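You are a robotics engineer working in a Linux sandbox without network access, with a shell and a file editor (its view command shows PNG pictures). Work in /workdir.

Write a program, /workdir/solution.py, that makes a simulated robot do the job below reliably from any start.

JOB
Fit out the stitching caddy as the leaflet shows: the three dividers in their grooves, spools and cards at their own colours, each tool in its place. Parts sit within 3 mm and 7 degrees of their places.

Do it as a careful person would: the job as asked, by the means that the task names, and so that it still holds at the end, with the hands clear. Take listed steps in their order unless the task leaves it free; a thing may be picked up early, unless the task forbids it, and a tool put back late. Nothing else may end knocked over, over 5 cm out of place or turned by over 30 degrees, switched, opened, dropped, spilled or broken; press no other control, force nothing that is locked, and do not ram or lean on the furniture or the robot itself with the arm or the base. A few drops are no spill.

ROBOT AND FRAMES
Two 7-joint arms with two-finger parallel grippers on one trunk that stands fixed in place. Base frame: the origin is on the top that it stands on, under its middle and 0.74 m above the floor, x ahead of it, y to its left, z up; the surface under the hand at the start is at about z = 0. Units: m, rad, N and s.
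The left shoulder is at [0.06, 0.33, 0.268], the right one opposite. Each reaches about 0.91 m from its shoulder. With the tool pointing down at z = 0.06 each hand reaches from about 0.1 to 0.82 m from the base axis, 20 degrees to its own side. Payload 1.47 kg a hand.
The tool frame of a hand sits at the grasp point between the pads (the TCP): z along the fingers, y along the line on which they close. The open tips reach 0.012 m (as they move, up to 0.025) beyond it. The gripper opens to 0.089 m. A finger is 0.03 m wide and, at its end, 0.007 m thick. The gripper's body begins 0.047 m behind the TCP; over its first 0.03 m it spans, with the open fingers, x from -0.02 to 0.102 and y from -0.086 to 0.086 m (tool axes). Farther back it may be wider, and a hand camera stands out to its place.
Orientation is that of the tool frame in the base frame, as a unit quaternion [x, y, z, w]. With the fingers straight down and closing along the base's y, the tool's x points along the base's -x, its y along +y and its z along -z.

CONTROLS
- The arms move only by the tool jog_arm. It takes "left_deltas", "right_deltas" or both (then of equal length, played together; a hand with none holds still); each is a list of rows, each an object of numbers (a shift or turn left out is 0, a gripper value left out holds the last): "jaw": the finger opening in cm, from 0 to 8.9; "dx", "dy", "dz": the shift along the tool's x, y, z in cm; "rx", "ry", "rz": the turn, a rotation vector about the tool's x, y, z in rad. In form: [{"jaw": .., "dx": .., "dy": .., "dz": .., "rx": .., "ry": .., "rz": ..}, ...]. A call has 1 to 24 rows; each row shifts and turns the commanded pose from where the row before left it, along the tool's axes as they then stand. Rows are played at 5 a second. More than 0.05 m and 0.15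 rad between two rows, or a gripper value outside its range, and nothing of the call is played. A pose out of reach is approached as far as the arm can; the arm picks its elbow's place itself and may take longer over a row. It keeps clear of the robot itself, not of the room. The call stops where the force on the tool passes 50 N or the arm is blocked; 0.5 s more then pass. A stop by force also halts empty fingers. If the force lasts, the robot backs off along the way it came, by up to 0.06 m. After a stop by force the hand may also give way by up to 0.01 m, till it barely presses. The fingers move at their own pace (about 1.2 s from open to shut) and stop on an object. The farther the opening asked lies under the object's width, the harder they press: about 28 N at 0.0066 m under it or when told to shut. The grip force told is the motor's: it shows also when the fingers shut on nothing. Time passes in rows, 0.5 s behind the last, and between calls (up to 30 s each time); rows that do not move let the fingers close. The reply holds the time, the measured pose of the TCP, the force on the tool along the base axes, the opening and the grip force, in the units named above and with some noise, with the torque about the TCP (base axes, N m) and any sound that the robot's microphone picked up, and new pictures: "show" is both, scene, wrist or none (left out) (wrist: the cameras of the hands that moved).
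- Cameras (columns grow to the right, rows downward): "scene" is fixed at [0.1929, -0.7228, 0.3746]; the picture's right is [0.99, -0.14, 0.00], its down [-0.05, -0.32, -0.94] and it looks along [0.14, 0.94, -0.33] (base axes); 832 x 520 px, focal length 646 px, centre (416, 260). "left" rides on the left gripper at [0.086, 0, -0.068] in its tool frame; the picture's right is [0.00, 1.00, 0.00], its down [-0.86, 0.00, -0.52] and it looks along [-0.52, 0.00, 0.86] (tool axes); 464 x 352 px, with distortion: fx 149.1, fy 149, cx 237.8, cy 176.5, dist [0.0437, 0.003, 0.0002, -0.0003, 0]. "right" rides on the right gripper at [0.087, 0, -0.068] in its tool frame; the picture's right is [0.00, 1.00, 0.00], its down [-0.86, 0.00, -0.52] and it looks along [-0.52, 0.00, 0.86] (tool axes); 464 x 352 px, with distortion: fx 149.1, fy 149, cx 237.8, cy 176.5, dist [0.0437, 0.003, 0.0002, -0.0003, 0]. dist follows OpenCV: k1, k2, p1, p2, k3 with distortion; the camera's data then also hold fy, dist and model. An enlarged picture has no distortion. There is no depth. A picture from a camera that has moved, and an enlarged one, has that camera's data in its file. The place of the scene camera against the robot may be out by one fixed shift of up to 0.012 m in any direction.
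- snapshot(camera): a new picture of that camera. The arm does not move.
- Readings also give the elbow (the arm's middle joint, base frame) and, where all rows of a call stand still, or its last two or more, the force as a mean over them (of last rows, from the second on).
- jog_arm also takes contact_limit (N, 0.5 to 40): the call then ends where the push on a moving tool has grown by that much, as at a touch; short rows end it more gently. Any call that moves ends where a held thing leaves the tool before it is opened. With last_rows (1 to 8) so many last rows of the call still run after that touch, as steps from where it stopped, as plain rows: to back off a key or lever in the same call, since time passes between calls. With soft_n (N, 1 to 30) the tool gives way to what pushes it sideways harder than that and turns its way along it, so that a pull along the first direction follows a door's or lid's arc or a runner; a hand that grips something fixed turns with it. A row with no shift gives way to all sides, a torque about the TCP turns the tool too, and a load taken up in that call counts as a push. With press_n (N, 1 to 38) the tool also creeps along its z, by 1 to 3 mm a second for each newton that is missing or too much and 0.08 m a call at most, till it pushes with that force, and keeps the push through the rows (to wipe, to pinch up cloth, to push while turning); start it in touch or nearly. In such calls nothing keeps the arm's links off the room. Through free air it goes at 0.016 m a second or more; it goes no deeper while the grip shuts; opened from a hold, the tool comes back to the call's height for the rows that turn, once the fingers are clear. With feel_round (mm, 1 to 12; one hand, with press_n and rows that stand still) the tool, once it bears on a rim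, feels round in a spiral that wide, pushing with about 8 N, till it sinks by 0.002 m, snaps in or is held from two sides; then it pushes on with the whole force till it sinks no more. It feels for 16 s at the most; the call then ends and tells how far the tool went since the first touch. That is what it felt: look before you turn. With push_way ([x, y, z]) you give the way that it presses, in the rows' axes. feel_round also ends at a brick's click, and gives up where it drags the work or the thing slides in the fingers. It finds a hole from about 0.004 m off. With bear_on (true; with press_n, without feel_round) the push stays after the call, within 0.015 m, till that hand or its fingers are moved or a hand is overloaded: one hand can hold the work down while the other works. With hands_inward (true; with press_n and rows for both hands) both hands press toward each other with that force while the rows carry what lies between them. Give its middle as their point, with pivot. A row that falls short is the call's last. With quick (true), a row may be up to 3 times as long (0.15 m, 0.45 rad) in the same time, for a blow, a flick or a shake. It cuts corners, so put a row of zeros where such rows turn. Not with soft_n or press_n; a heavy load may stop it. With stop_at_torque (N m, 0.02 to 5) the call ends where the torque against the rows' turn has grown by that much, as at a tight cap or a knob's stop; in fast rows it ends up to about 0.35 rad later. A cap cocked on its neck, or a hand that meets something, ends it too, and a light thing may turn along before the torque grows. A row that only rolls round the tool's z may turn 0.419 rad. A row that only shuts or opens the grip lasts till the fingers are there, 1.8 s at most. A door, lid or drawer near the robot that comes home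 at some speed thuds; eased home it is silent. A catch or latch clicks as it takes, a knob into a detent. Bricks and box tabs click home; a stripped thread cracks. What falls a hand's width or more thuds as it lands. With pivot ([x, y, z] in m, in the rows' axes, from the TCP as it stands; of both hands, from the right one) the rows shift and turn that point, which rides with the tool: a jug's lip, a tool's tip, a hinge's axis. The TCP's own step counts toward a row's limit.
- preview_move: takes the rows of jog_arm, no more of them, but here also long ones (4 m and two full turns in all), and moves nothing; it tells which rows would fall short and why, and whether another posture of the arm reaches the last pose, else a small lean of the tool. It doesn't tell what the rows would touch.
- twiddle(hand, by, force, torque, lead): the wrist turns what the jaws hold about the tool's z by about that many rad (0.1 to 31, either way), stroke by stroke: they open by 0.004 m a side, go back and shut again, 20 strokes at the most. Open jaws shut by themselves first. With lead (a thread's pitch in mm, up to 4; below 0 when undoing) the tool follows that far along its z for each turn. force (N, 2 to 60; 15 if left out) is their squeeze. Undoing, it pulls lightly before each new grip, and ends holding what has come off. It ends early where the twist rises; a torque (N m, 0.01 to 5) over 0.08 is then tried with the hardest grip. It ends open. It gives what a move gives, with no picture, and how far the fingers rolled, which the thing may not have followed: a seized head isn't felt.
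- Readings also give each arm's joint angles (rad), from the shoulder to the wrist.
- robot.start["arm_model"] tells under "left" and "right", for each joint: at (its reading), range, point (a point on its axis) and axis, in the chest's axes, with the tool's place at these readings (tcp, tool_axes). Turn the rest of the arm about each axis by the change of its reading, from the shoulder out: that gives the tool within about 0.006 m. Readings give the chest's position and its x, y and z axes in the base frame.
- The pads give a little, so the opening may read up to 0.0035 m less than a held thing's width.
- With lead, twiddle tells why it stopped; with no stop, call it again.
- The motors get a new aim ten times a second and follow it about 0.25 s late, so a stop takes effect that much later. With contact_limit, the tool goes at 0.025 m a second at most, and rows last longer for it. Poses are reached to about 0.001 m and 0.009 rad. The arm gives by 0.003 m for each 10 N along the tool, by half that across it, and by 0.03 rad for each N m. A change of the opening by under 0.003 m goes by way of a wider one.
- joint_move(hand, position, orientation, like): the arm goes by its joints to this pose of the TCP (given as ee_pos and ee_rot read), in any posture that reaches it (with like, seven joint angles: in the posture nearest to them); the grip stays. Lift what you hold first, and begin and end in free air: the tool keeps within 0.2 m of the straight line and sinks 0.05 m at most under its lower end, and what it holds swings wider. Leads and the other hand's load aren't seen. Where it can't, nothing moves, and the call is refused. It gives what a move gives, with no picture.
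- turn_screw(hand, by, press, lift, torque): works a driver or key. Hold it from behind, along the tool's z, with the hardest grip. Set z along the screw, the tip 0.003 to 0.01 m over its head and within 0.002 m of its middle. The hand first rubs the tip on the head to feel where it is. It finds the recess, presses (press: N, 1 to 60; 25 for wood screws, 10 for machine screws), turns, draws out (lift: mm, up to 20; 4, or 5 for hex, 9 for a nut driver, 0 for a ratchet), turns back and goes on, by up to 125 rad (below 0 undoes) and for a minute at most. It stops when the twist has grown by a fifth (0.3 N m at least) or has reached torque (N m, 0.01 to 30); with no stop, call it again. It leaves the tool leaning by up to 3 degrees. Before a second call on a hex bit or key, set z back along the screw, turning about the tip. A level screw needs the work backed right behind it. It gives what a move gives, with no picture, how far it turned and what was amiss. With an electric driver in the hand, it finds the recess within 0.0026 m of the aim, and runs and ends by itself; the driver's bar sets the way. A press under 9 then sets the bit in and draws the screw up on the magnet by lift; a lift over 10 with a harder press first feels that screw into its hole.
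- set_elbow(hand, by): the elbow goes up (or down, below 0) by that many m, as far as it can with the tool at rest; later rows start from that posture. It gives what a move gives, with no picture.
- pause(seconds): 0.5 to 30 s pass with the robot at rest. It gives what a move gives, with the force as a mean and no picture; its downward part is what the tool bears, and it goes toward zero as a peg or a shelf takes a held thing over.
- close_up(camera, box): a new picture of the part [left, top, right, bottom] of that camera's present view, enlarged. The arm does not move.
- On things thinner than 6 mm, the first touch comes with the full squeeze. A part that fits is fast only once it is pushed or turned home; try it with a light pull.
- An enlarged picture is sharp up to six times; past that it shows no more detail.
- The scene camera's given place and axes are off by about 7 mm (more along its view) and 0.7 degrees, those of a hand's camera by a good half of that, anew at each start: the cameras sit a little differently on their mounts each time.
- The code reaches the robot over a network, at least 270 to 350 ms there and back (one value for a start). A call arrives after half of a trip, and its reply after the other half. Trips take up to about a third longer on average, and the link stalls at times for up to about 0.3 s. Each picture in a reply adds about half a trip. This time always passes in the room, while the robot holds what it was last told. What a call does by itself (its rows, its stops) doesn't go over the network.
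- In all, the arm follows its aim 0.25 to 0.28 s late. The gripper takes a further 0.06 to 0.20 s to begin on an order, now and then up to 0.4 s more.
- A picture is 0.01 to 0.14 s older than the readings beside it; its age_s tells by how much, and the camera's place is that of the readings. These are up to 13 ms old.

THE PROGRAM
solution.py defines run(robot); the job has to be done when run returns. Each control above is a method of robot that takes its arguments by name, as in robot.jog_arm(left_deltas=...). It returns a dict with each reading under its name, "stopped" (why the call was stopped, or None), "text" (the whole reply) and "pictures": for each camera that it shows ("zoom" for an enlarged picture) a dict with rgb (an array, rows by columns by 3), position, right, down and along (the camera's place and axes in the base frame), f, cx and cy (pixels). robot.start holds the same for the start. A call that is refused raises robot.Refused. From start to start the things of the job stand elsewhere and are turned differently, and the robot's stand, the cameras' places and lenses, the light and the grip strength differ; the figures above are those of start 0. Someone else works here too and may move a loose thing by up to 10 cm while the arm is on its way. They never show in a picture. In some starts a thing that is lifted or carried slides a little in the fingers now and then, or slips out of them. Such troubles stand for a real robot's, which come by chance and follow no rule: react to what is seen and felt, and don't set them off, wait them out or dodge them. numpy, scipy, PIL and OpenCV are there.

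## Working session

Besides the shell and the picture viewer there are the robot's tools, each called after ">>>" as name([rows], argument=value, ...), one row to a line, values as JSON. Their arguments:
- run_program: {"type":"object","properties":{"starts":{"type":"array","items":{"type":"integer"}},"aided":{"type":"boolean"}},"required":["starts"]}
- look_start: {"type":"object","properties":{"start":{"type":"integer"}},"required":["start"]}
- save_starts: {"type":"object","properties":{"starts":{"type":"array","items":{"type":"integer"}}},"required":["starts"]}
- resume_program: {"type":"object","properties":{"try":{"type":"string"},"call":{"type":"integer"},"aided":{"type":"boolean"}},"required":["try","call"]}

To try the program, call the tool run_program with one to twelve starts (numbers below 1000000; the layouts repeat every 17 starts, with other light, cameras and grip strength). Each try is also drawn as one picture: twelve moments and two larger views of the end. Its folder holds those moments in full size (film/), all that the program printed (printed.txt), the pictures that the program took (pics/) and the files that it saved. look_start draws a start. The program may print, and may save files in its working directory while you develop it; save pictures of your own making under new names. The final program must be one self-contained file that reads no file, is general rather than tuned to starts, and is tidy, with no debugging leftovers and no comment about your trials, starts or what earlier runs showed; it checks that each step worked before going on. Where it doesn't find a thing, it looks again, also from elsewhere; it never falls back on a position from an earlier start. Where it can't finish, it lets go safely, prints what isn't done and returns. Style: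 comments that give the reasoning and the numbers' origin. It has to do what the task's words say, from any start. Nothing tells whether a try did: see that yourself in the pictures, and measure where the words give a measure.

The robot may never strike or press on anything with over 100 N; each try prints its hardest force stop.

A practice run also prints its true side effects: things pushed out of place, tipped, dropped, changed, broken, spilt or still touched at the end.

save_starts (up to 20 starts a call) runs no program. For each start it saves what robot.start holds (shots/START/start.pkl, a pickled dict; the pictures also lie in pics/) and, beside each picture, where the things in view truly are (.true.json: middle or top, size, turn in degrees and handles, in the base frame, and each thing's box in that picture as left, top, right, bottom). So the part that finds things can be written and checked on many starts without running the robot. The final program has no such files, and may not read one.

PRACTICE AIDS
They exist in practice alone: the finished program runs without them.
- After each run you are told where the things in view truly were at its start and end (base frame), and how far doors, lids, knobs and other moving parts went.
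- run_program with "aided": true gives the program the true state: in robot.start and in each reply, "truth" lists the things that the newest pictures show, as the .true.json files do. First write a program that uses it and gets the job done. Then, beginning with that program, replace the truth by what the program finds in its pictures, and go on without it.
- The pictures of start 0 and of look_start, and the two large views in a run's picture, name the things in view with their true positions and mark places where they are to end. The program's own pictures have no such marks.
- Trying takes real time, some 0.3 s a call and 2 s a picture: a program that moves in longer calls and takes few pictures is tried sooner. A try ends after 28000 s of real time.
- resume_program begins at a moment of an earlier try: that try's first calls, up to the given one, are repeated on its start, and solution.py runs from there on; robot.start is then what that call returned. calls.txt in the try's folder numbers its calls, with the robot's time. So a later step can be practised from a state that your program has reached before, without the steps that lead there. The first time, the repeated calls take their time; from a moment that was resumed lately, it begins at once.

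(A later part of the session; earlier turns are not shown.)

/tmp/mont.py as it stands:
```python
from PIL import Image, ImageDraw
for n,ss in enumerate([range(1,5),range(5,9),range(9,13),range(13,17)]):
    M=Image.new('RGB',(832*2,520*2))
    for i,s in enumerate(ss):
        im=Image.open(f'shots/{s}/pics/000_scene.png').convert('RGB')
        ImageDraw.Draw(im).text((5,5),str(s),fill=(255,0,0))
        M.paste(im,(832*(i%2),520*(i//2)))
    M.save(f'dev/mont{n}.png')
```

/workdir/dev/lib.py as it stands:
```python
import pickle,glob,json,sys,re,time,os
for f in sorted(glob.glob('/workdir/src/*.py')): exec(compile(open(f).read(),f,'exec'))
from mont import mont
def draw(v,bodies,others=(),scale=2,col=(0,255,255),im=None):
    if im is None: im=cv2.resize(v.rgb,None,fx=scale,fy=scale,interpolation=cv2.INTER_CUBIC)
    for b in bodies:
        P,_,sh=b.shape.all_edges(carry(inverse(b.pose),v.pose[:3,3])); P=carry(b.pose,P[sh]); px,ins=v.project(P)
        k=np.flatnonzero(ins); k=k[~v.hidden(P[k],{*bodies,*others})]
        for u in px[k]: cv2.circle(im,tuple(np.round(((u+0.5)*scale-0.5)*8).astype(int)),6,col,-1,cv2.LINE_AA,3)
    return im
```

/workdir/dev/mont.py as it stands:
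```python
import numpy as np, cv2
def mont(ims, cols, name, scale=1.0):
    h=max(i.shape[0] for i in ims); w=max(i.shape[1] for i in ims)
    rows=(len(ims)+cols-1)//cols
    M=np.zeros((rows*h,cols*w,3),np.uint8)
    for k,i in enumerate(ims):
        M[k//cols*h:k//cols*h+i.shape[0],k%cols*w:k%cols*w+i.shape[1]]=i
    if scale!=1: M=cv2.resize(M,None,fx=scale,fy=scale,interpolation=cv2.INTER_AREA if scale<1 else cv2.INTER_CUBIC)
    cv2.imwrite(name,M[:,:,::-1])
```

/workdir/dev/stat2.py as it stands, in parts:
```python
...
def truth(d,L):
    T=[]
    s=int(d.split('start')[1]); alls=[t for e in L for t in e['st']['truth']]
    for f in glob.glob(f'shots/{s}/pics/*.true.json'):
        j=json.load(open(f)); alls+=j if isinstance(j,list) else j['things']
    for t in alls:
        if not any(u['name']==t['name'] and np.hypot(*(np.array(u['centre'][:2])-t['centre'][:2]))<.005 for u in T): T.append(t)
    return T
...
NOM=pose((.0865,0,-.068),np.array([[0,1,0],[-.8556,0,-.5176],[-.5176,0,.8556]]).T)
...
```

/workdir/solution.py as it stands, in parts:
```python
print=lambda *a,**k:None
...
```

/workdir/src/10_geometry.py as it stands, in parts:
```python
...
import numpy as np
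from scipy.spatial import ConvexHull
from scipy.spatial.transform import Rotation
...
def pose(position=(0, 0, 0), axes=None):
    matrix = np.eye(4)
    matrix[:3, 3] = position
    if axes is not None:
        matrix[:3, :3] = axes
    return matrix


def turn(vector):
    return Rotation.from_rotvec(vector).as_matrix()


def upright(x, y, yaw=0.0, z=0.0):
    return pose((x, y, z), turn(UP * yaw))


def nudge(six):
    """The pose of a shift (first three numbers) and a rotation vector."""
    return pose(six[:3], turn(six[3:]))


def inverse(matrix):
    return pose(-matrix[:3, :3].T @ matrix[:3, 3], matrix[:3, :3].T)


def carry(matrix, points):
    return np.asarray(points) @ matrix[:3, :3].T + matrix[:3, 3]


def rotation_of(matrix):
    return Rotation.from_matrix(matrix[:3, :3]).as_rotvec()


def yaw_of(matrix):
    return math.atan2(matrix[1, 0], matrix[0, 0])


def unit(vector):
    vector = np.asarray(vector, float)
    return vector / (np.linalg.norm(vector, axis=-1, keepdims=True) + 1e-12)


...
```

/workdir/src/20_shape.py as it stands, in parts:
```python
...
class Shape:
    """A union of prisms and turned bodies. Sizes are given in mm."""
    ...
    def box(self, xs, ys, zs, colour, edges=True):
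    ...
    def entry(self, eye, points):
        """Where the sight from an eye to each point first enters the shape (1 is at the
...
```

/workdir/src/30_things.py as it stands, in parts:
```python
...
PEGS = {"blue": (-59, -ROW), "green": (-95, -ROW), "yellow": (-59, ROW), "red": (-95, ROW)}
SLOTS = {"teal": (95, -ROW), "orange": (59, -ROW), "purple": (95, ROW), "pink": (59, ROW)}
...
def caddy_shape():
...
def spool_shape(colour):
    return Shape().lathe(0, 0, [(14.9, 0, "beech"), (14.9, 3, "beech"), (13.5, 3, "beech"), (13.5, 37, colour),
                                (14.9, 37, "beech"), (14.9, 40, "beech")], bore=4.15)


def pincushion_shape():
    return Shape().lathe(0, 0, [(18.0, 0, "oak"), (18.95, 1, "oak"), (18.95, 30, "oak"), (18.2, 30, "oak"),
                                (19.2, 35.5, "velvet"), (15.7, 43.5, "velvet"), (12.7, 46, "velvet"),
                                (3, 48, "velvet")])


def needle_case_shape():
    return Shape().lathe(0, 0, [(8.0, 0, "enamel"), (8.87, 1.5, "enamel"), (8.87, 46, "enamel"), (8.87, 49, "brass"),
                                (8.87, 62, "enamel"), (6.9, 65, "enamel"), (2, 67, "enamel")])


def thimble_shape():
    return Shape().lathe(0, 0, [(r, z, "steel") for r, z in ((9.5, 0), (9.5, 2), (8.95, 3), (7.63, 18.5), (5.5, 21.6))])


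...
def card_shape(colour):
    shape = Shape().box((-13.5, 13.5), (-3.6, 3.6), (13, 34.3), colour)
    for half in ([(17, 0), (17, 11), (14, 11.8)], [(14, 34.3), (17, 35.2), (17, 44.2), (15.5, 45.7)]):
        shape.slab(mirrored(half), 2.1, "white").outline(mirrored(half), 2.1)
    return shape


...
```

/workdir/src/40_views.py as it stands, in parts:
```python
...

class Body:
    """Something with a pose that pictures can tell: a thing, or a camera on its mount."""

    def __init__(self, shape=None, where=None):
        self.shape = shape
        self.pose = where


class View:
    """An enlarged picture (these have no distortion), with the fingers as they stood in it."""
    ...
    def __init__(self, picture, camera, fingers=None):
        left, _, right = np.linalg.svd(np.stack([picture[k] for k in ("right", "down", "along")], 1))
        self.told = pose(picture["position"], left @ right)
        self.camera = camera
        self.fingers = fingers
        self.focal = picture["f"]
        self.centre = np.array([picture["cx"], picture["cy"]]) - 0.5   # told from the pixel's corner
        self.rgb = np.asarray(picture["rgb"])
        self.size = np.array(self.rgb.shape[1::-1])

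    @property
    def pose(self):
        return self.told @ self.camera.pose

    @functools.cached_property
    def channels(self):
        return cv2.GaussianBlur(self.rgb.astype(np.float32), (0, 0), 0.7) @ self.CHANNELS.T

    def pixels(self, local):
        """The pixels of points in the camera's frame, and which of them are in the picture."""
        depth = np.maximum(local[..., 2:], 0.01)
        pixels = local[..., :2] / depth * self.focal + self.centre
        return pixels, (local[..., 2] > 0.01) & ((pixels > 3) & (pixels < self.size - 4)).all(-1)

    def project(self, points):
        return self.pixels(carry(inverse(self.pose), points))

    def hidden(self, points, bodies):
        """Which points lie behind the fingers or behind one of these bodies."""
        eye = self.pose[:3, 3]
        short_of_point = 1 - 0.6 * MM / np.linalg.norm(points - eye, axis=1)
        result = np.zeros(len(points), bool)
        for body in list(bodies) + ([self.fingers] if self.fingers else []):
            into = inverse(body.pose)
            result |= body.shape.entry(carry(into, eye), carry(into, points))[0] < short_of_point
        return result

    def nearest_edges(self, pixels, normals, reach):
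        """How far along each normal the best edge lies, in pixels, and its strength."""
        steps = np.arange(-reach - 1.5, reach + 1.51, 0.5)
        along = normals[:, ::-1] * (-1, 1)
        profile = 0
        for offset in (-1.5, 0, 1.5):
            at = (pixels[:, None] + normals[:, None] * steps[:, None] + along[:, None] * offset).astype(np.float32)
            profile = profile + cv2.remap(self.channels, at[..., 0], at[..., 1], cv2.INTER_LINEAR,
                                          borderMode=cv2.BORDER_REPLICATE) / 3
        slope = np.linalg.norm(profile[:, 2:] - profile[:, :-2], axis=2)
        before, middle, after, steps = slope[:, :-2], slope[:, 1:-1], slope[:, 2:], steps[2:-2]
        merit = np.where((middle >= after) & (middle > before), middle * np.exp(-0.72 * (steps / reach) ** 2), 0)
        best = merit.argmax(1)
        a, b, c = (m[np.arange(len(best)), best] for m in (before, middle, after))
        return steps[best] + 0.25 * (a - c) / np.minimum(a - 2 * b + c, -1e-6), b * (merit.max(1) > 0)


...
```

View /workdir/dev/a.png

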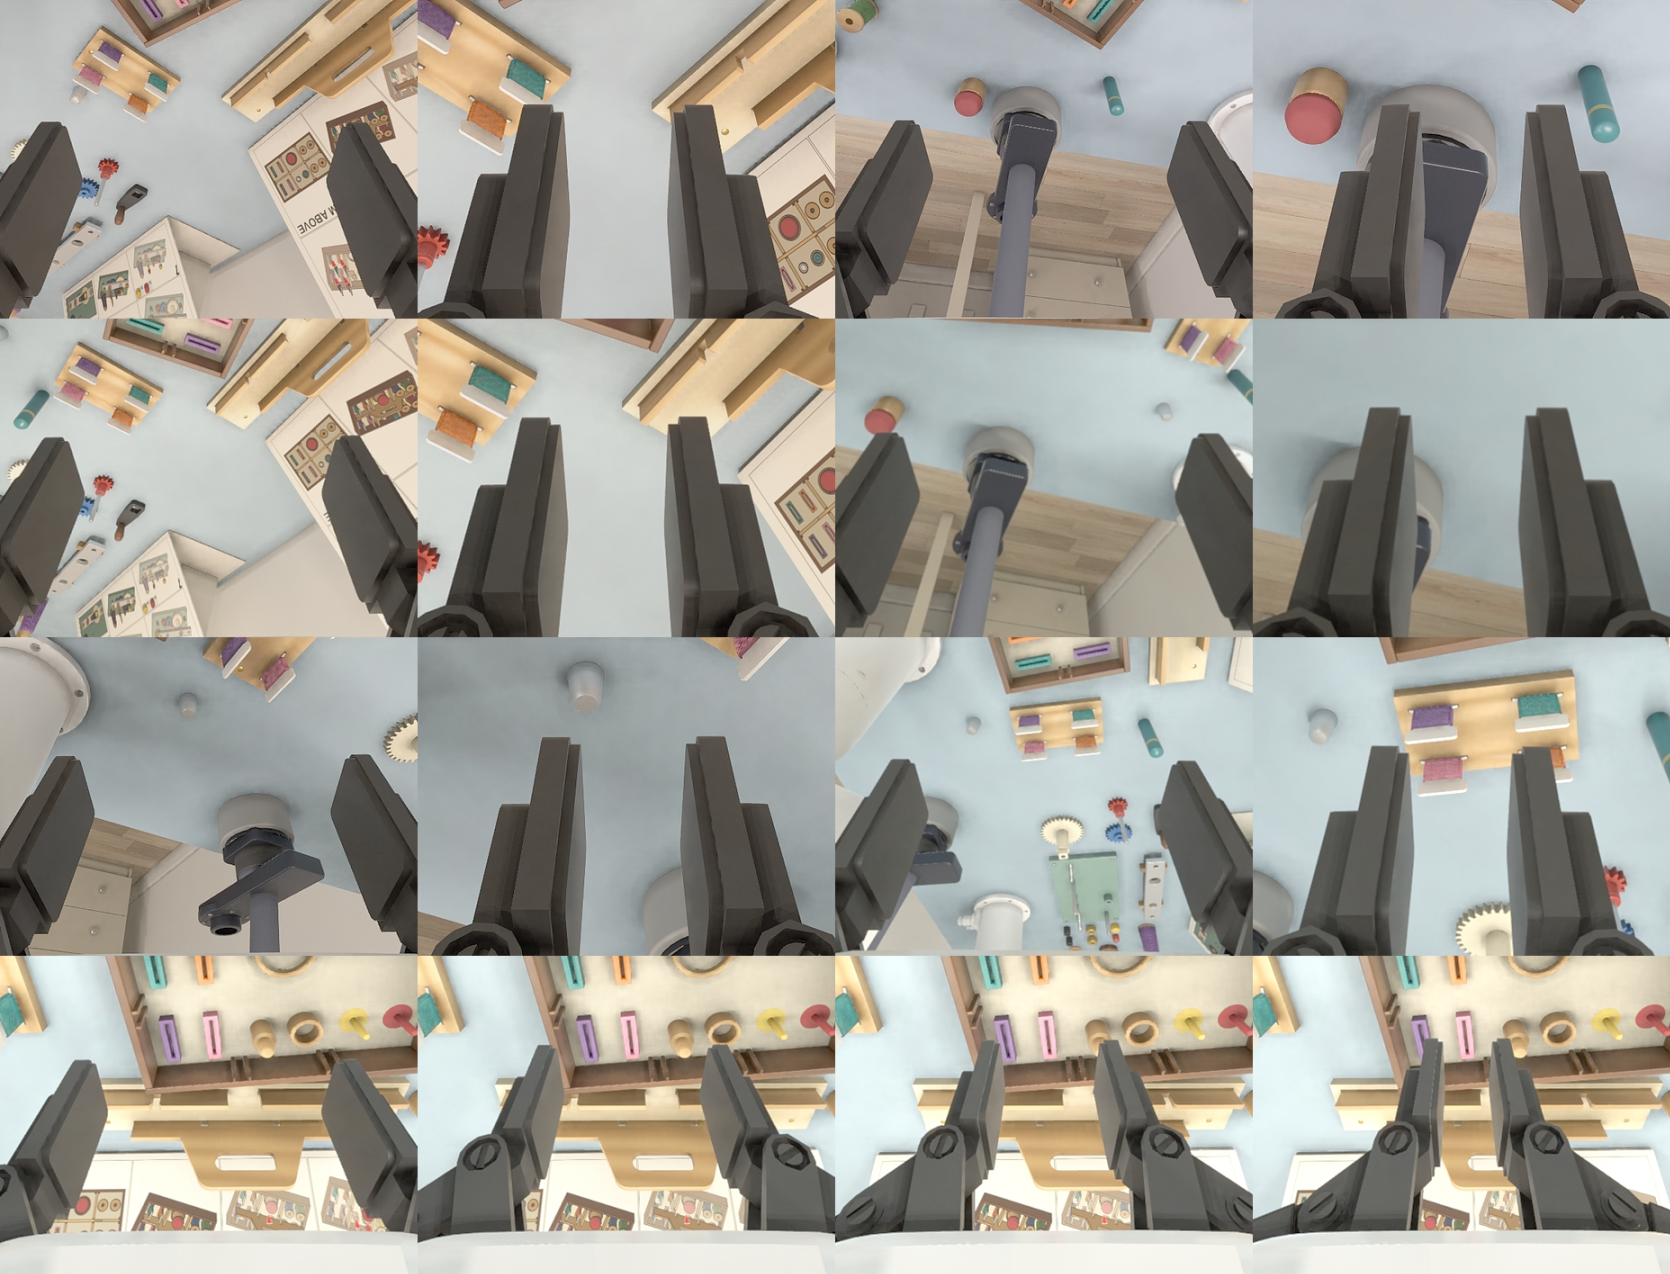

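```bash
cd /workdir && cat >> src/30_things.py <<'E'


def rack_shape(length, width, height, colour):
    return Shape().box((-length / 2, length / 2), (-width / 2, width / 2), (0, height), colour)
E
python3 - <<'E'
s=open('/workdir/src/20_shape.py').read()
s+='''
    @functools.cached_property
    def surface(self):
        """Points all over the outside, their normals and their colours, found by casting rays."""
        chance = np.random.default_rng(0)
        low, high = self.corners.min(0), self.corners.max(0)
        points, pieces = [], []
        for eye in unit(chance.normal(size=(60, 3))):
            aims = chance.uniform(low, high, (150, 3))
            share, piece = self.entry(eye, aims)
            met = np.isfinite(share)
            points.append(eye + (aims[met] - eye) * share[met, None])
            pieces.append(piece[met])
        points, pieces = np.vstack(points), np.concatenate(pieces)
        planes = self.planes[pieces]
        face = (np.einsum("nfk,nk->nf", planes[..., :3], points) + planes[..., 3]).argmax(1)
        order = chance.permutation(len(points))
        return points[order], planes[order, face[order], :3], np.array(self.colours)[pieces[order]]

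    @functools.cached_property
    def swatches(self):
        """For each colour: a few points that bear it, with their normals, and as many points
        4 mm outside, with the ways out to them. A small mark gets more than its share."""
        points, normals, colours = self.surface
        names, counts = np.unique(colours, return_counts=True)
        shares = np.sqrt(counts) / np.sqrt(counts).sum()
        around = np.random.default_rng(0).uniform(points.min(0) - 0.015, points.max(0) + 0.015, (4000, 3))
        gap, nearest = cKDTree(points).query(around)
        ways = unit(around - points[nearest])
        result = {}
        for name, share in zip(names, shares):
            count = round(share * (90 + 20 * len(names)))
            on = np.flatnonzero(colours == name)[:count]
            off = np.flatnonzero((colours[nearest] == name) & (gap > 0.008))[:count]
            result[name] = points[on], normals[on], points[nearest[off]] + ways[off] * 0.004, ways[off]
        return result
'''
open('/workdir/src/20_shape.py','w').write(s)
s=open('/workdir/src/10_geometry.py').read().replace('import ConvexHull','import ConvexHull, cKDTree'); open('/workdir/src/10_geometry.py','w').write(s)
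s=open('/workdir/src/40_views.py').read()
s=s.replace('''        self.size = np.array(self.rgb.shape[1::-1])
''','''        self.size = np.array(self.rgb.shape[1::-1])
        self.maps = {}
''')
s=s.replace('''    def pixels(self, local):''','''    @functools.cached_property
    def tone(self):
        """log(red / green), log(blue / green) and log(brightness); the 8 calms the grain in the dark."""
        logs = np.log(cv2.GaussianBlur(self.rgb.astype(np.float32), (0, 0), 1.0) + 8)
        return logs @ np.array([[1, -1, 0], [0, -1, 1], [1 / 3] * 3], np.float32).T

    @functools.cached_property
    def clear(self):
        """1 where the hand's own fingers are not in the picture."""
        mask = np.ones(self.rgb.shape[:2], np.uint8)
        for corners in self.fingers.shape.corners.reshape(-1, 8, 3):
            pixels = self.project(carry(self.fingers.pose, corners))[0]
            cv2.fillConvexPoly(mask, cv2.convexHull(pixels.round().astype(np.int32)), 0)
        return cv2.erode(mask, np.ones((5, 5), np.uint8))

    def likeness(self, colour):
        """From 0 to 255: how like that colour each pixel is."""
        if colour not in self.maps:
            red, blue, light = cv2.split(self.tone - self.camera.table)
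            mean_red, mean_blue, mean_light = COLOURS[colour]
            strength, hue = math.hypot(mean_red, mean_blue), math.atan2(mean_blue, mean_red)
            # Shade and sheen change how strong a colour looks by a quarter, but hardly its hue.
            along = (red * math.cos(hue) + blue * math.sin(hue) - strength) / (0.018 + 0.22 * strength)
            across = (blue * math.cos(hue) - red * math.sin(hue)) / (0.018 + 0.06 * strength)
            off = along ** 2 + across ** 2 + ((light - mean_light) / 0.4) ** 2
            result = 255 / (1 + (off / 4) ** 2)
            if colour != "table":
                result *= 1 - self.likeness("table") / np.float32(255)
            self.maps[colour] = result.astype(np.uint8)
        return self.maps[colour]

    def rays(self, pixels):
        return np.column_stack([(pixels - self.centre) / self.focal, np.ones(len(pixels))]) @ self.pose[:3, :3].T

    def pixels(self, local):''')
s=s.replace('''class Body:''','''# The tones of the colours (see View.tone), less that of the table in the same camera.
COLOURS = {
    "table": (0, 0, 0), "felt": (0.17, -0.20, -0.11), "walnut": (0.38, -0.29, -0.91),
    "oak": (0.33, -0.42, -0.30), "beech": (0.31, -0.36, -0.13), "birch": (0.22, -0.28, 0.03),
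    "pine": (0.34, -0.46, -0.16), "red": (0.95, -0.05, -1.0), "yellow": (0.29, -0.85, -0.50),
    "green": (-0.17, -0.48, -0.95), "blue": (-0.14, 0.29, -0.90), "teal": (-0.52, -0.10, -0.75),
    "orange": (0.68, -0.70, -0.50), "purple": (0.38, 0.33, -0.70), "pink": (0.59, 0.08, -0.35),
    "velvet": (0.88, -0.05, -0.59), "enamel": (-0.42, 0.0, -0.82), "brass": (0.2, -0.5, -0.5),
    "steel": (0.06, -0.03, -0.15), "white": (0.13, -0.12, -0.05),
}


class Body:''')
open('/workdir/src/40_views.py','w').write(s)
E
cat > src/50_search.py <<'E'


# ---------------------------------------------------------------------------
# Finding a thing by its colours: many poses are tried at once.
# ---------------------------------------------------------------------------

def table_tone(views):
    """The tone of the pale blue table: the commonest one near where it usually lies."""
    tones = np.vstack([view.tone[::6, ::6].reshape(-1, 3) for view in views])
    tones = tones[(np.hypot(tones[:, 0] + 0.09, tones[:, 1] - 0.04) < 0.13) & (tones[:, 2] > 4.6)]
    crowd = cKDTree(tones[::8, :2]).query_ball_point(tones[::40, :2], 0.015, return_length=True)
    near = np.linalg.norm(tones[:, :2] - tones[::40][crowd.argmax(), :2], axis=1) < 0.02
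    return np.median(tones[near], 0)


def colour_score(views, shape, poses, doubt=0.3):
    """For each pose, from 0 to 1: how far the shape's colours are where it would be, and
    are not just outside it. doubt is how many blank views count against all of them."""
    total, weight = np.zeros(len(poses)), np.full(len(poses), doubt)
    middle = shape.corners.mean(0)
    for view in views:
        to_camera = (inverse(view.pose) @ poses).astype(np.float32)
        centres = to_camera[:, :3, :3] @ middle + to_camera[:, :3, 3]
        margin = np.ptp(shape.corners) / 2 * view.focal / np.maximum(centres[:, 2:], 0.05)
        near = (np.abs(view.pixels(centres)[0] - view.size / 2) < view.size / 2 + margin).all(1)
        if not near.any():
            continue
        axes, origins = to_camera[near, :3, :3], to_camera[near, None, :3, 3]
        sight = np.einsum("nij,ni->nj", axes, -unit(centres[near]))

        def sample(points, weights, colour):
            pixels, inside = view.pixels(points.astype(np.float32) @ axes.transpose(0, 2, 1) + origins)
            column, row = np.where(inside[..., None], pixels + 0.5, 0).astype(int).transpose(2, 0, 1)
            seen = weights * inside * view.clear[row, column]
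            return np.array([(seen * view.likeness(colour)[row, column]).sum(1) / 255, seen.sum(1), weights.sum(1)])

        on = off = 0
        for colour, (points, normals, halo, ways) in shape.swatches.items():
            on = on + sample(points, np.maximum(sight @ normals.T, 0), colour)
            off = off + sample(halo, np.abs(sight @ ways.T) < 0.35, colour)
        share = on[1] / (on[2] + 1e-6)
        total[near] += share * (on[0] / (on[1] + 1e-6) - (off[0] + 0.1) / (off[1] + 1))
        weight[near] += share
    return total / weight


def polish(views, shape, start, spread, rounds=4):
    """The best pose near a start, and its score. spread: shifts and turns along the base axes."""
    chance = np.random.default_rng(0)
    middle = shape.corners.mean(0)
    for k in range(rounds):
        steps = chance.normal(size=(40 * np.count_nonzero(spread), 6)) * spread * 0.55 ** k
        steps[0] = 0
        poses = np.tile(start, (len(steps), 1, 1))
        poses[:, :3, :3] = turn(steps[:, 3:]) @ start[:3, :3]
        poses[:, :3, 3] = carry(start, middle) + steps[:, :3] - poses[:, :3, :3] @ middle
        scores = colour_score(views, shape, poses)
        start = poses[scores.argmax()]
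    return start, scores.max()


def search(views, thing, rests, allowed=lambda points: np.ones(len(points), bool), count=5):
    """The likeliest poses of a thing that lies in one of these ways, as (pose, score), best first.
    Each patch of the thing's key colour is tried, at every turn."""
    shape, found = thing.shape, []
    key = shape.swatches[thing.key][0].mean(0)
    size = np.ptp(shape.corners, axis=0).max()
    cell = max(size / 20, 0.004)
    for rest in rests:
        spins = thing.spins(rest)
        turned = np.array([upright(0, 0, yaw) @ rest for yaw in spins])
        keys = turned[:, :3, :3] @ key + turned[:, :3, 3]
        spots = []
        for view in views:
            rows, columns = np.nonzero((view.likeness(thing.key)[::3, ::3] > 150) & (view.clear[::3, ::3] > 0))
            rays, eye = view.rays(np.column_stack([columns, rows]) * 3.0), view.pose[:3, 3]
            rays = rays[rays[:, 2] < -0.3]
            spots.append(eye + rays * (keys[0, 2] - eye[2]) / rays[:, 2:])
        spots = np.unique(np.round(np.vstack(spots)[:, :2] / cell), axis=0) * cell
        spots = spots[allowed(spots)]
        poses = np.tile(turned, (len(spots), 1, 1, 1))
        poses[..., :2, 3] += spots[:, None] - keys[:, :2]
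        poses = poses.reshape(-1, 4, 4)
        if not len(poses):
            continue
        scores = np.concatenate([colour_score(views, shape, poses[k:k + 4000]) for k in range(0, len(poses), 4000)])
        spread = np.array([cell, cell, 0, 0, 0, spins[1] if len(spins) > 1 else 0]) * 0.7
        for _ in range(count):
            best = scores.argmax()
            if scores[best] < 0.1:
                break
            found.append(polish(views, shape, poses[best], spread))
            scores[np.linalg.norm(poses[:, :3, 3] - poses[best, :3, 3], axis=1) < size / 2] = 0
    return sorted(found, key=lambda entry: -entry[1])[:count]
E
cat > dev/t_search.py <<'E'
from lib import *
from stat2 import fing,NOM
cal=pickle.load(open('dev/cal.pkl','rb')); TR=pickle.load(open('dev/truth.pkl','rb'))
class T_(Body):
    def __init__(s,name,shape,key,period,tn): Body.__init__(s,shape); s.name=name; s.key=key; s.period=period; s.tn=tn
    def spins(s,rest):
        if not s.period: return np.zeros(1)
        step=min(0.35,0.025/np.ptp(s.shape.corners,axis=0).max()); n=round(s.period/step); return np.arange(n)*s.period/n
TH=[T_('caddy',caddy_shape(),'purple',2*np.pi,'stitching caddy'),T_('rack',rack_shape(321,68,8.8,'birch'),'birch',np.pi,'handle divider'),T_('crack',rack_shape(124,72,10,'pine'),'pine',np.pi,'floss card')]
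TH+=[T_(c,spool_shape(c),c,0,'silk spool') for c in PEGS]+[T_(c,card_shape(c),c,np.pi,'floss card') for c in SLOTS]+[T_('pin',pincushion_shape(),'velvet',0,'barrel pincushion'),T_('needle',needle_case_shape(),'enamel',0,'needle case'),T_('thimble',thimble_shape(),'steel',0,'steel thimble')]
def load(d,tags=('first','survey')):
    L=pickle.load(open(d+'/data.pkl','rb')); vs=[]
    for h in ('left','right'):
        cam=Body(None,cal[d,h][0]); w=[View(e['pic'],cam) for e in L if e['cam']==h and e['tag'] in tags]
        for v in w: v.fingers=Body(fing,v.told@inverse(NOM))
        cam.table=table_tone(w); vs+=w
    return vs
if __name__=='__main__':
  names=sys.argv[1].split(',') if len(sys.argv)>1 else None
  for d in sorted(TR)[:int(sys.argv[2]) if len(sys.argv)>2 else 99]:
    vs=load(d); print(d,vs[0].camera.table.round(2),vs[-1].camera.table.round(2))
    for th in TH:
        if names and th.name not in names: continue
        t=time.time(); r=search(vs,th,[np.eye(4)],lambda p:(p[:,0]>-0.05)&(p[:,0]<.75)&(abs(p[:,1])<.9),3)
        err=lambda p:min([np.hypot(*(p[:2,3]-u['centre'][:2])) for u in TR[d] if u['name']==th.tn]+[9])*1000
        print(f'  {th.name:8s} {time.time()-t:4.1f}s',' '.join(f'{s:.2f}({err(p):.0f})' for p,s in r))
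E
python3 dev/t_search.py "" 2 2>&1 | tail -40; python3 dev/t_search.py caddy,rack,crack,blue,green,yellow,red,teal,orange,purple,pink,pin,needle,thimble 2
```

```text
runs/008_start1 [-0.05  0.05  5.23] [-0.02 -0.01  5.16]
runs/008_start4 [-0.09 -0.    5.16] [-0.04 -0.03  5.23]
runs/008_start1 [-0.05  0.05  5.23] [-0.02 -0.01  5.16]
  caddy     3.2s 0.46(3) 0.11(150)
  rack     11.1s 0.69(31) 0.61(858) 0.49(697)
  crack     7.4s 0.58(21) 0.56(308) 0.52(173)
  blue      0.5s 0.50(6) 0.30(121)
  green     0.3s 0.68(4) 0.24(94)
  yellow    0.5s 0.66(4) 0.41(4) 0.33(134)
  red       0.5s 0.59(4) 0.24(100) 0.18(575)
  teal      0.8s 0.52(2) 0.17(220) 0.16(130)
  orange    1.3s 0.39(2) 0.21(412) 0.18(394)
  purple    0.7s 0.46(2) 0.20(85) 0.15(75)
  pink      1.1s 0.42(3) 0.25(117) 0.25(665)
  pin       0.5s 0.29(550) 0.16(540) 0.14(305)
  needle    0.3s 0.52(4) 0.18(33)
  thimble   0.6s 0.40(2) 0.37(212) 0.30(158)
runs/008_start4 [-0.09 -0.    5.16] [-0.04 -0.03  5.23]
  caddy     3.6s 0.49(3) 0.18(136) 0.13(123)
  rack      9.4s 0.77(25) 0.62(870) 0.59(603)
  crack     6.4s 0.62(41) 0.58(308) 0.49(186)
  blue      0.2s 0.60(3) 0.27(171)
  green     0.2s 0.66(2) 0.23(141)
  yellow    0.4s 0.64(1) 0.29(115) 0.27(129)
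  red       0.4s 0.74(2) 0.52(9) 0.23(105)
  teal      0.9s 0.43(3) 0.22(100) 0.21(61)
  orange    1.1s 0.34(379) 0.26(2) 0.18(134)
  purple    0.6s 0.40(3) 0.18(104) 0.18(119)
  pink      1.2s 0.38(2) 0.24(133) 0.22(662)
  pin       0.3s 0.28(619) 0.24(466) 0.21(608)
  needle    0.2s 0.55(3)
  thimble   0.6s 0.52(9) 0.36(535) 0.36(531)
```

```bash
cd /workdir && cat > dev/t2.py <<'E'
from t_search import *
ims=[]
for d in sorted(TR)[:2]:
    vs=load(d); th=[t for t in TH if t.name=='pin'][0]
    c=[u['centre'] for u in TR[d] if u['name']==th.tn][0]; P=upright(*c[:2]); print(c)
    for v in vs:
        px,ins=v.project(np.array([c]))
        if ins[0]:
            print(px.round(),colour_score([v],th.shape,P[None],1e-3).round(2))
            x,y=px[0].round().astype(int); crop=lambda a:cv2.getRectSubPix(a,(100,100),(int(x),int(y)))
            ims+=[crop(v.rgb),np.dstack([crop(v.likeness('velvet')),crop(v.likeness('oak')),crop(255-v.clear*255)])]
mont(ims,8,'dev/a.png',2)
E
python3 dev/t2.py
```

```text
[0.028, 0.084, 0.024]
[[109. 199.]] [0.87]
[[415. 202.]] [0.58]
[[136. 205.]] [0.64]
[[324. 196.]] [0.56]
[[239. 201.]] [0.]
[0.032, 0.166, 0.024]
[[ 94. 197.]] [0.83]
[[361. 203.]] [0.75]
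[[ 86. 203.]] [0.73]
[[270. 195.]] [0.]
[[191. 201.]] [0.]
```

View /workdir/dev/a.png

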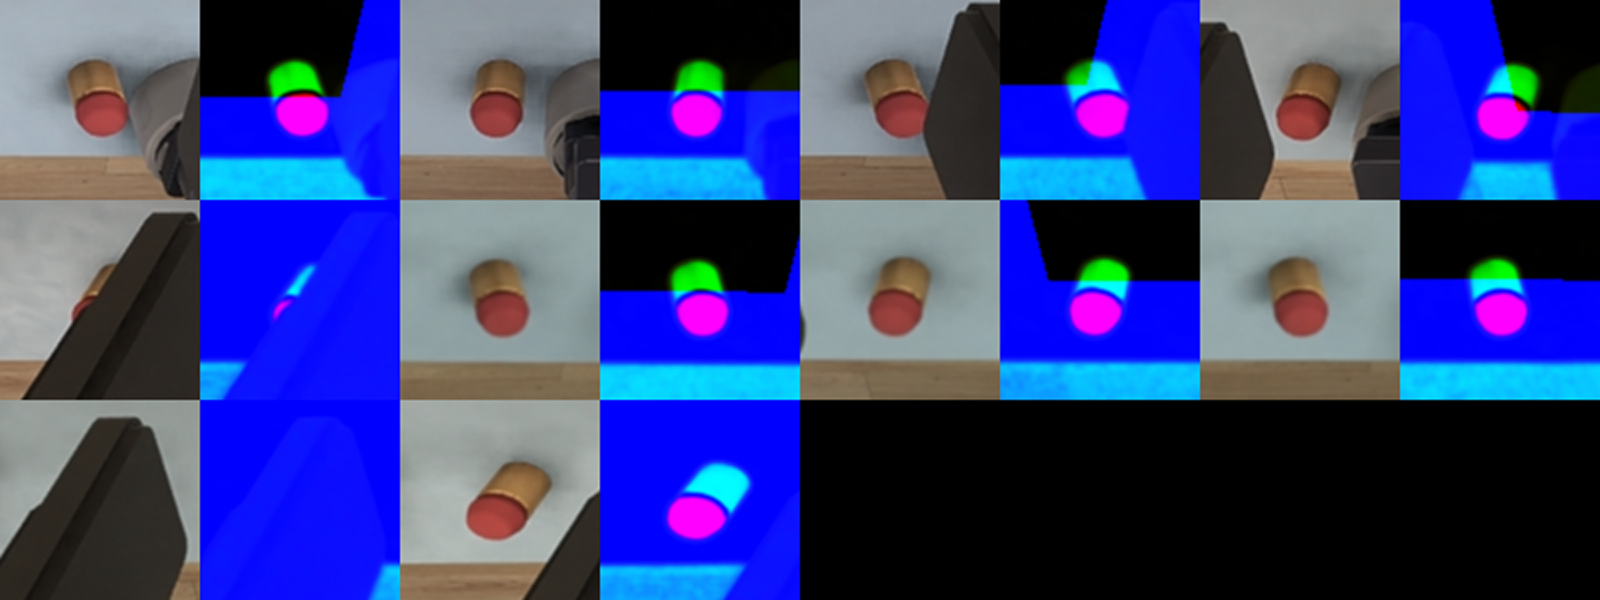

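```bash
cd /workdir && cat > src/35_gripper.py <<'E'


# ---------------------------------------------------------------------------
# The gripper, in mm along the tool's axes: the sizes that are given, and what
# each hand's camera shows of its own fingers and of the other hand.
# ---------------------------------------------------------------------------

WIDE_OPEN = 0.089
# Where a hand's camera is said to sit. The camera's place in a picture is steadier
# than the reading of the tool's pose, so the tool's pose is taken from it.
CAMERA_SEAT = pose((0.0865, 0, -0.068), np.array([[0, 1, 0], [-0.8556, 0, -0.5176], [-0.5176, 0, 0.8556]]).T)


def tip_depth(opening):
    """How far the fingertips reach beyond the TCP: the fingers swing on 55 mm links."""
    return (math.sqrt(55 ** 2 - (opening / MM / 2 - 9) ** 2) - 29.9) * MM


@functools.cache
def gripper_shape(opening_mm, whole=True):
    """The whole hand, or only what its own camera sees of it."""
    shape = Shape()
    pad, tip = opening_mm / 2, tip_depth(opening_mm * MM) / MM
    for s in SIDES:
        shape.box((-15, 15), (s * pad, s * (pad + 7)), (tip - 40, tip), "black")
        shape.box((-9, 9), (s * (pad + 7), s * (pad + 14)), (tip - 40, tip - 11), "black", edges=False)
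        link = [(pad + 2, tip - 38), (pad + 18, tip - 38), (55 + opening_mm * 0.42, -42), (pad * 0.5, -55)]
        shape.piece([(x, s * y, z) for x in (-13, 13) for y, z in link], "black")
    shape.box((-27, 27), (-55, 55), (-80, -47), "white", edges=False)
    if whole:
        shape.box((-58, 50), (-55, 55), (-260, -80), "white", edges=False)
        shape.box((27, 104), (-18, 18), (-110, -62), "black", edges=False)
    return shape
E
cat > dev/t3.py <<'E'
from lib import *
cal=pickle.load(open('dev/cal.pkl','rb')); ims=[]
L=pickle.load(open('runs/008_start1/data.pkl','rb')); M0=pickle.load(open('dev/mount0.pkl','rb'))
E=[(e,cal['runs/008_start1',e['cam']][0]) for e in L if e['tag']=='fing']
E+=[(e,M0[e['cam']]) for e in pickle.load(open('runs/006_start0/exp2.pkl','rb')) if e['tag']=='fing'][:4]
for e,m in E:
    v=View(e['pic'],Body(None,m)); v.fingers=Body(gripper_shape(round(e['st'][e['cam']+'_opening']*1000,1),False),v.told@inverse(CAMERA_SEAT))
    im=(255*(v.rgb/255.)**0.6).astype(np.uint8); c,_=cv2.findContours(v.clear,cv2.RETR_LIST,cv2.CHAIN_APPROX_NONE); cv2.drawContours(im,c,-1,(255,0,0),1)
    ims.append(draw(v,[v.fingers],scale=1,im=im))
mont(ims,4,'dev/a.png',1)
E
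python3 dev/t3.py
```

```text
(no output)
```

View /workdir/dev/a.png

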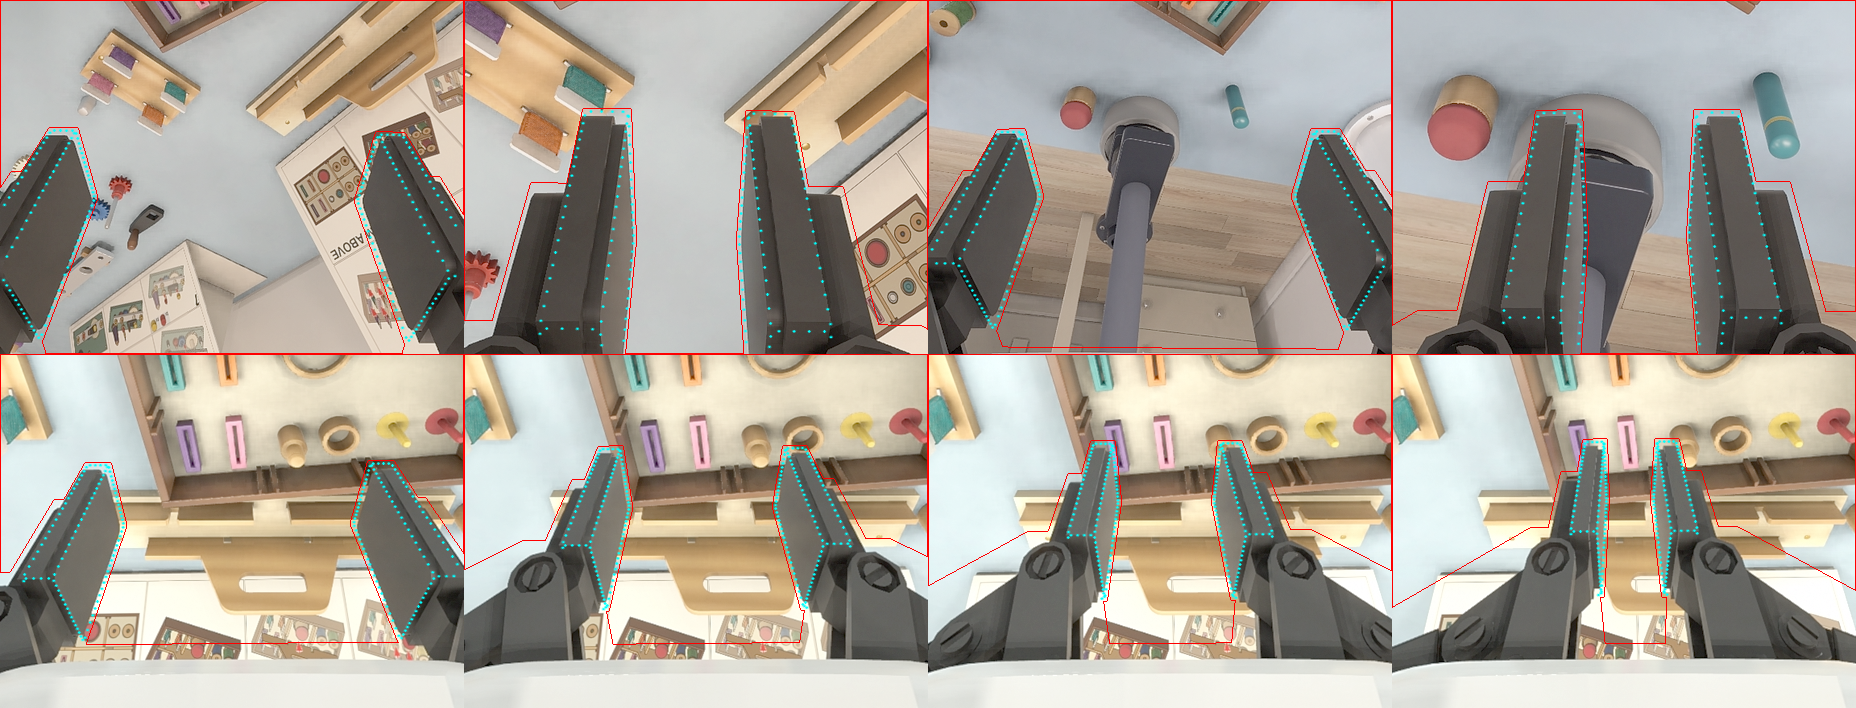

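```bash
cd /workdir && sed -i 's/from stat2 import fing,NOM/NOM=CAMERA_SEAT; fing=gripper_shape(89,False)/' dev/t_search.py && sed -i 's/    vs=load(d); print(d,vs\[0\].*$/    vs=load(d); print(); print(d[9:],end=": ")/; s/print(f.  {th.name:8s} {time.time()-t:4.1f}s.,. ..join(f.{s:.2f}({err(p):.0f}). for p,s in r))/print(th.name,"".join(f"{s:.2f}({err(p):.0f})" for p,s in r[:2]),end=" ")/' dev/t_search.py && time python3 dev/t_search.py caddy,blue,green,yellow,red,teal,orange,purple,pink,pin,needle,thimble
```

```text
start1: caddy 0.47(3) blue 0.50(6)0.30(121) green 0.59(6)0.24(94) yellow 0.66(4)0.33(134) red 0.59(4)0.24(100) teal 0.52(2)0.17(130) orange 0.39(2)0.22(344) purple 0.46(2)0.20(85) pink 0.42(3)0.25(117) pin 0.68(1)0.29(550) needle 0.54(6)0.20(23) thimble 0.40(2)0.28(165) 
start4: caddy 0.49(3)0.18(136) blue 0.60(3)0.27(171) green 0.66(2)0.23(141) yellow 0.64(1)0.29(115) red 0.74(2)0.52(9) teal 0.43(3)0.22(100) orange 0.34(379)0.26(2) purple 0.40(3)0.18(104) pink 0.38(2)0.24(133) pin 0.70(1)0.28(619) needle 0.55(3) thimble 0.51(5)0.51(9) 
start6: caddy 0.45(4)0.21(275) blue 0.52(5)0.23(117) green 0.66(6)0.20(86) yellow 0.71(5)0.36(968) red 0.66(4)0.32(391) teal 0.46(2)0.21(446) orange 0.36(2)0.20(13) purple 0.44(3)0.29(91) pink 0.43(3)0.27(127) pin 0.72(5)0.30(672) needle 0.41(2) thimble 0.48(5)0.34(255) 
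start9: caddy 0.47(1)0.11(133) blue 0.64(2)0.21(137) green 0.66(2)0.29(149) yellow 0.70(2)0.34(156) red 0.67(6)0.22(216) teal 0.47(4)0.23(270) orange 0.27(1)0.24(242) purple 0.42(4)0.28(222) pink 0.43(2)0.27(668) pin 0.72(3)0.29(658) needle 0.47(1) thimble 0.42(2)0.30(402) 
start12: caddy 0.51(4)0.23(391) blue 0.56(5)0.48(5) green 0.59(1)0.24(83) yellow 0.70(7)0.25(117) red 0.55(1)0.33(490) teal 0.41(7)0.17(128) orange 0.30(7)0.25(346) purple 0.37(9)0.18(126) pink 0.32(10)0.24(155) pin 0.63(5)0.30(636) needle 0.49(11)0.13(22) thimble 0.33(545)0.33(7) 
start14: caddy 0.51(2)0.17(137) blue 0.63(2)0.28(160) green 0.70(3)0.24(147) yellow 0.68(2)0.32(335) red 0.67(3)0.20(94) teal 0.50(2)0.24(77) orange 0.33(2)0.32(344) purple 0.45(1)0.20(81) pink 0.42(2)0.22(115) pin 0.74(3)0.30(622) needle 0.57(4)0.14(35) thimble 0.43(3)0.40(200) 
start15: caddy 0.52(3)0.14(151) blue 0.60(3)0.24(93) green 0.72(5)0.23(89) yellow 0.76(4)0.34(300) red 0.68(1)0.19(106) teal 0.44(2)0.24(72) orange 0.35(345)0.31(6) purple 0.42(4)0.23(70) pink 0.44(5)0.26(101) pin 0.77(1)0.29(579) needle 0.58(4)0.18(35) thimble 0.49(6)0.28(470) 
start2: caddy 0.49(0)0.18(115) blue 0.56(2)0.27(115) green 0.62(1)0.50(4) yellow 0.63(1)0.47(1) red 0.72(2)0.25(436) teal 0.51(2)0.31(94) orange 0.34(1)0.30(344) purple 0.42(1)0.27(87) pink 0.39(1)0.29(126) pin 0.71(3)0.28(635) needle 0.57(1)0.24(30) thimble 0.60(2)0.35(605) 
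start3: caddy 0.46(1)0.17(130) blue 0.45(2)0.27(151) green 0.60(4)0.21(119) yellow 0.58(3)0.29(404) red 0.59(2)0.23(449) teal 0.54(2)0.27(94) orange 0.29(4)0.23(426) purple 0.44(3)0.23(96) pink 0.45(2)0.26(129) pin 0.77(2)0.31(608) needle 0.46(4) thimble 0.36(4)0.28(580) 
start5: caddy 0.50(3)0.21(358) blue 0.62(3)0.25(135) green 0.69(4)0.20(98) yellow 0.72(5)0.42(4) red 0.67(2)0.37(367) teal 0.50(2)0.25(99) orange 0.31(343)0.26(8) purple 0.45(3)0.28(109) pink 0.38(2)0.24(143) pin 0.73(1)0.30(715) needle 0.38(6)0.16(32) thimble 0.43(3)0.31(314) 
real	2m54.960s
user	2m52.927s
sys	0m0.767s
```

```bash
cd /workdir && cat > dev/cal2.py <<'E'
from lib import *
from scipy.optimize import least_squares
cs=caddy_shape(); out={}; rng=np.random.default_rng(1)
def mk(e,cam):
    v=View(e['pic'],cam); v.fingers=Body(gripper_shape(round(e['st'][e['cam']+'_opening']*1000,1),False),v.told@inverse(CAMERA_SEAT)); return v
for d in sorted(glob.glob('runs/00[89]_*')):
    L=pickle.load(open(d+'/data.pkl','rb'))
    tr=[t for t in L[0]['st']['truth'] if t['name']=='stitching caddy'][0]
    for h in ('left','right'):
        cam=Body(None,np.eye(4)); vs=[mk(e,cam) for e in L if e['tag']=='caddy' and e['cam']==h]
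        sv=[mk(e,cam) for e in L if e['tag'] in('first','survey') and e['cam']==h]; cam.table=table_tone(sv)
        P0=upright(*(np.array(tr['centre'][:2])+rng.normal(size=2)*.004),np.radians(tr['yaw']+rng.normal()*1.5)); t=time.time()
        seen=[];qs=[]
        for v in vs:
            c=Body(cs,polish([v],cs,P0,np.array([.006,.006,.006,0,0,.03]),5)[0])
            qs.append(fit([v],[c],{c:[.01]*3+[.015,.015,.05]},[3,2,1.5,1,.7])); seen.append(inverse(v.pose)@c.pose)
        cor=np.array([[x,y,.02] for x in(-.1,.1) for y in (-.06,.06)])
        r=least_squares(lambda x:np.concatenate([(carry(v.told@nudge(x[:6])@s,cor)-carry(P0@upright(*x[6:]),cor)).ravel() for v,s in zip(vs,seen)]+[x[:6]*.03]),np.zeros(9))
        cam.pose=nudge(r.x[:6]); c=Body(cs,P0@upright(*r.x[6:]))
        D={c:[.01,.01,0,0,0,.05],cam:[.005]*3+[.01]*3}
        q0=fit(vs,[c],D,[1.5,1]); sv=[v for v in sv if v.project(c.pose[None,:3,3])[1][0]]
        q=fit(vs+sv,[c],D,[3,2,1.5,1,1,.7])
        fv=[mk(e,cam) for e in L if e['tag']=='fing' and e['cam']==h]; fo=[]
        for v in fv:
            f=v.fingers; v.fingers=None; P=f.pose.copy(); fit([v],[f],{f:[.003,.003,.003,0,0,0]},[2,1.5,1,.7,.5]); fo.append(np.round((inverse(P)@f.pose)[:3,3]*1000,1))
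        print(d[9:],h[0],np.round(qs,2),round(q0,2),round(q,2),len(sv),'caddy',np.round((c.pose[:2,3]-tr['centre'][:2])*1000,1),round(np.degrees(yaw_of(c.pose))-tr['yaw'],2),'mount',np.round(cam.pose[:3,3]*1000,1),np.round(rotation_of(cam.pose)*1000),'fing',*fo,round(time.time()-t))
        out[d,h]=(cam.pose,c.pose)
pickle.dump(out,open('dev/cal.pkl','wb'))
E
python3 dev/cal2.py
```

```text
start1 l [0.93 0.95 0.51] 0.88 0.94 4 caddy [-1.  -0.3] 0.44 mount [-1.7 -1.5 -1.8] [-5. -7. -0.] fing [ 0.9 -0.2 -1.1] [ 0.8 -0.2 -1.7] 4
start1 r [0.92 0.93 0.47] 0.92 0.93 2 caddy [-0.5  0.3] 0.43 mount [ 0.6 -1.   2.8] [-8.  2. -1.] fing [ 1.3 -0.5 -2. ] [ 0.6 -0.6 -1.9] 4
start4 l [0.9  0.9  0.88] 0.88 0.91 7 caddy [ 0.1 -1.3] -0.25 mount [-0.6  2.7  7.9] [-2. -8. -2.] fing [ 1.3 -0.1 -1.5] [ 1.  -0.1 -1.9] 4
start4 r [0.92 0.92 0.34] 0.4 0.93 4 caddy [-0.2 -0.8] -0.37 mount [ 2.3 -0.1 -0.6] [-8. -0.  8.] fing [ 0.8  0.1 -1.8] [-0.3  0.  -1.1] 4
start6 l [0.91 0.93 0.4 ] 0.4 0.92 5 caddy [-0.7 -0.6] 0.13 mount [ 0.3 -2.1 -4.2] [-3. -6. -3.] fing [ 0.9 -0.4 -1.6] [ 1.9 -0.4 -3.5] 5
start6 r [0.95 0.94 0.94] 0.95 0.94 1 caddy [-0.4 -0.4] 0.05 mount [-1.4  0.7 -1.3] [-2.  1.  9.] fing [ 0.6 -0.  -2.1] [ 0.9  0.  -0.4] 3
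start9 l [0.89 0.93 0.22] 0.29 0.32 3 caddy [ 0.5 -7.3] 7.62 mount [-8.  -7.   7.1] [ -18.   70. -114.] fing [ 0.5 -0.2 -1. ] [ 1.5 -1.1  1.2] 4
start9 r [0.44 0.91 0.88] 0.89 0.71 2 caddy [ 0.4 -0.5] 1.42 mount [2.2 0.  2.6] [-10.  20.  -9.] fing [ 0.6 -0.6 -2. ] [ 0.  -1.  -1.7] 3
start12 l [0.13 0.92 0.92] 0.29 0.29 5 caddy [-8.7  3.7] 6.22 mount [-18.3   2.7   3.6] [ -4.  99. -94.] fing [ 0.2 -0.4  0.1] [ 0.3  0.2 -0.4] 4
start12 r [0.92 0.9  0.3 ] 0.39 0.76 2 caddy [-0.7 -0.4] 1.91 mount [-4.  -1.1 -0.2] [ -2.  20. -28.] fing [ 1.7  1.  -0.3] [ 0.8 -0.5 -1.9] 3
start14 l [0.91 0.93 0.92] 0.91 0.93 2 caddy [0.7 0.9] 0.3 mount [-0.5  0.1 -0.9] [-3. -3.  0.] fing [ 0.5  0.1 -1.2] [ 1.2  0.1 -2.8] 3
start14 r [0.9  0.91 0.22] 0.33 0.32 2 caddy [7.  3.4] 6.33 mount [-9.8 -2.1  5.2] [  0.  58. -83.] fing [-0.  -0.3 -0.1] [0.6 0.5 0.4] 3
start15 l [0.9  0.92 0.45] 0.89 0.9 4 caddy [-1.2 -1. ] 0.14 mount [ 1.6 -2.8 -3.4] [1. 0. 1.] fing [ 0.6 -0.  -1.7] [-0.3 -0.1 -1.2] 4
start15 r [0.92 0.92 0.32] 0.46 0.77 2 caddy [-1.4 -0.4] 1.53 mount [-3.8 -1.   5.3] [ -5.  21. -20.] fing [ 1.9  0.4 -1.6] [ 1.3 -0.5 -2. ] 4
start2 l [0.86 0.9  0.86] 0.87 0.89 4 caddy [ 0.6 -1.4] 0.5 mount [-0.  -7.4  3.1] [-4.  7. -6.] fing [ 0.8  0.1 -1.4] [ 0.8  0.1 -2.1] 4
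start2 r [0.92 0.92 0.49] 0.91 0.93 2 caddy [-0.1 -1.2] 0.39 mount [-1.8 -2.4  8.7] [-0.  5.  4.] fing [ 1.  -0.3 -2. ] [ 0.9 -0.3 -2.6] 3
start3 l [0.85 0.91 0.89] 0.88 0.9 7 caddy [0.1 1.3] -0.0 mount [-2.9  0.  -6.3] [-1.  0.  2.] fing [ 1.  -0.1 -1.7] [ 1.  -0.1 -2.5] 4
start3 r [0.88 0.88 0.28] 0.44 0.89 4 caddy [0.6 0.7] 0.05 mount [ 3.9 -0.4  2.5] [-1.  4. -1.] fing [ 0.8  0.  -2.1] [ 0.3 -0.  -2.2] 3
start5 l [0.9  0.91 0.86] 0.89 0.92 5 caddy [-1.3  0.3] 0.52 mount [ 3.  -2.4  0.9] [10. -6. -3.] fing [ 0.5 -0.1 -1.2] [ 0.1 -0.1 -1.4] 4
start5 r [0.92 0.27 0.4 ] 0.34 0.38 1 caddy [ 24.6 -13.9] -14.55 mount [32.8 -9.7  1.3] [ -33. -179.  199.] fing [ 1.1 -1.  -0.2] [ 2.3 -0.1 -0.6] 3
```

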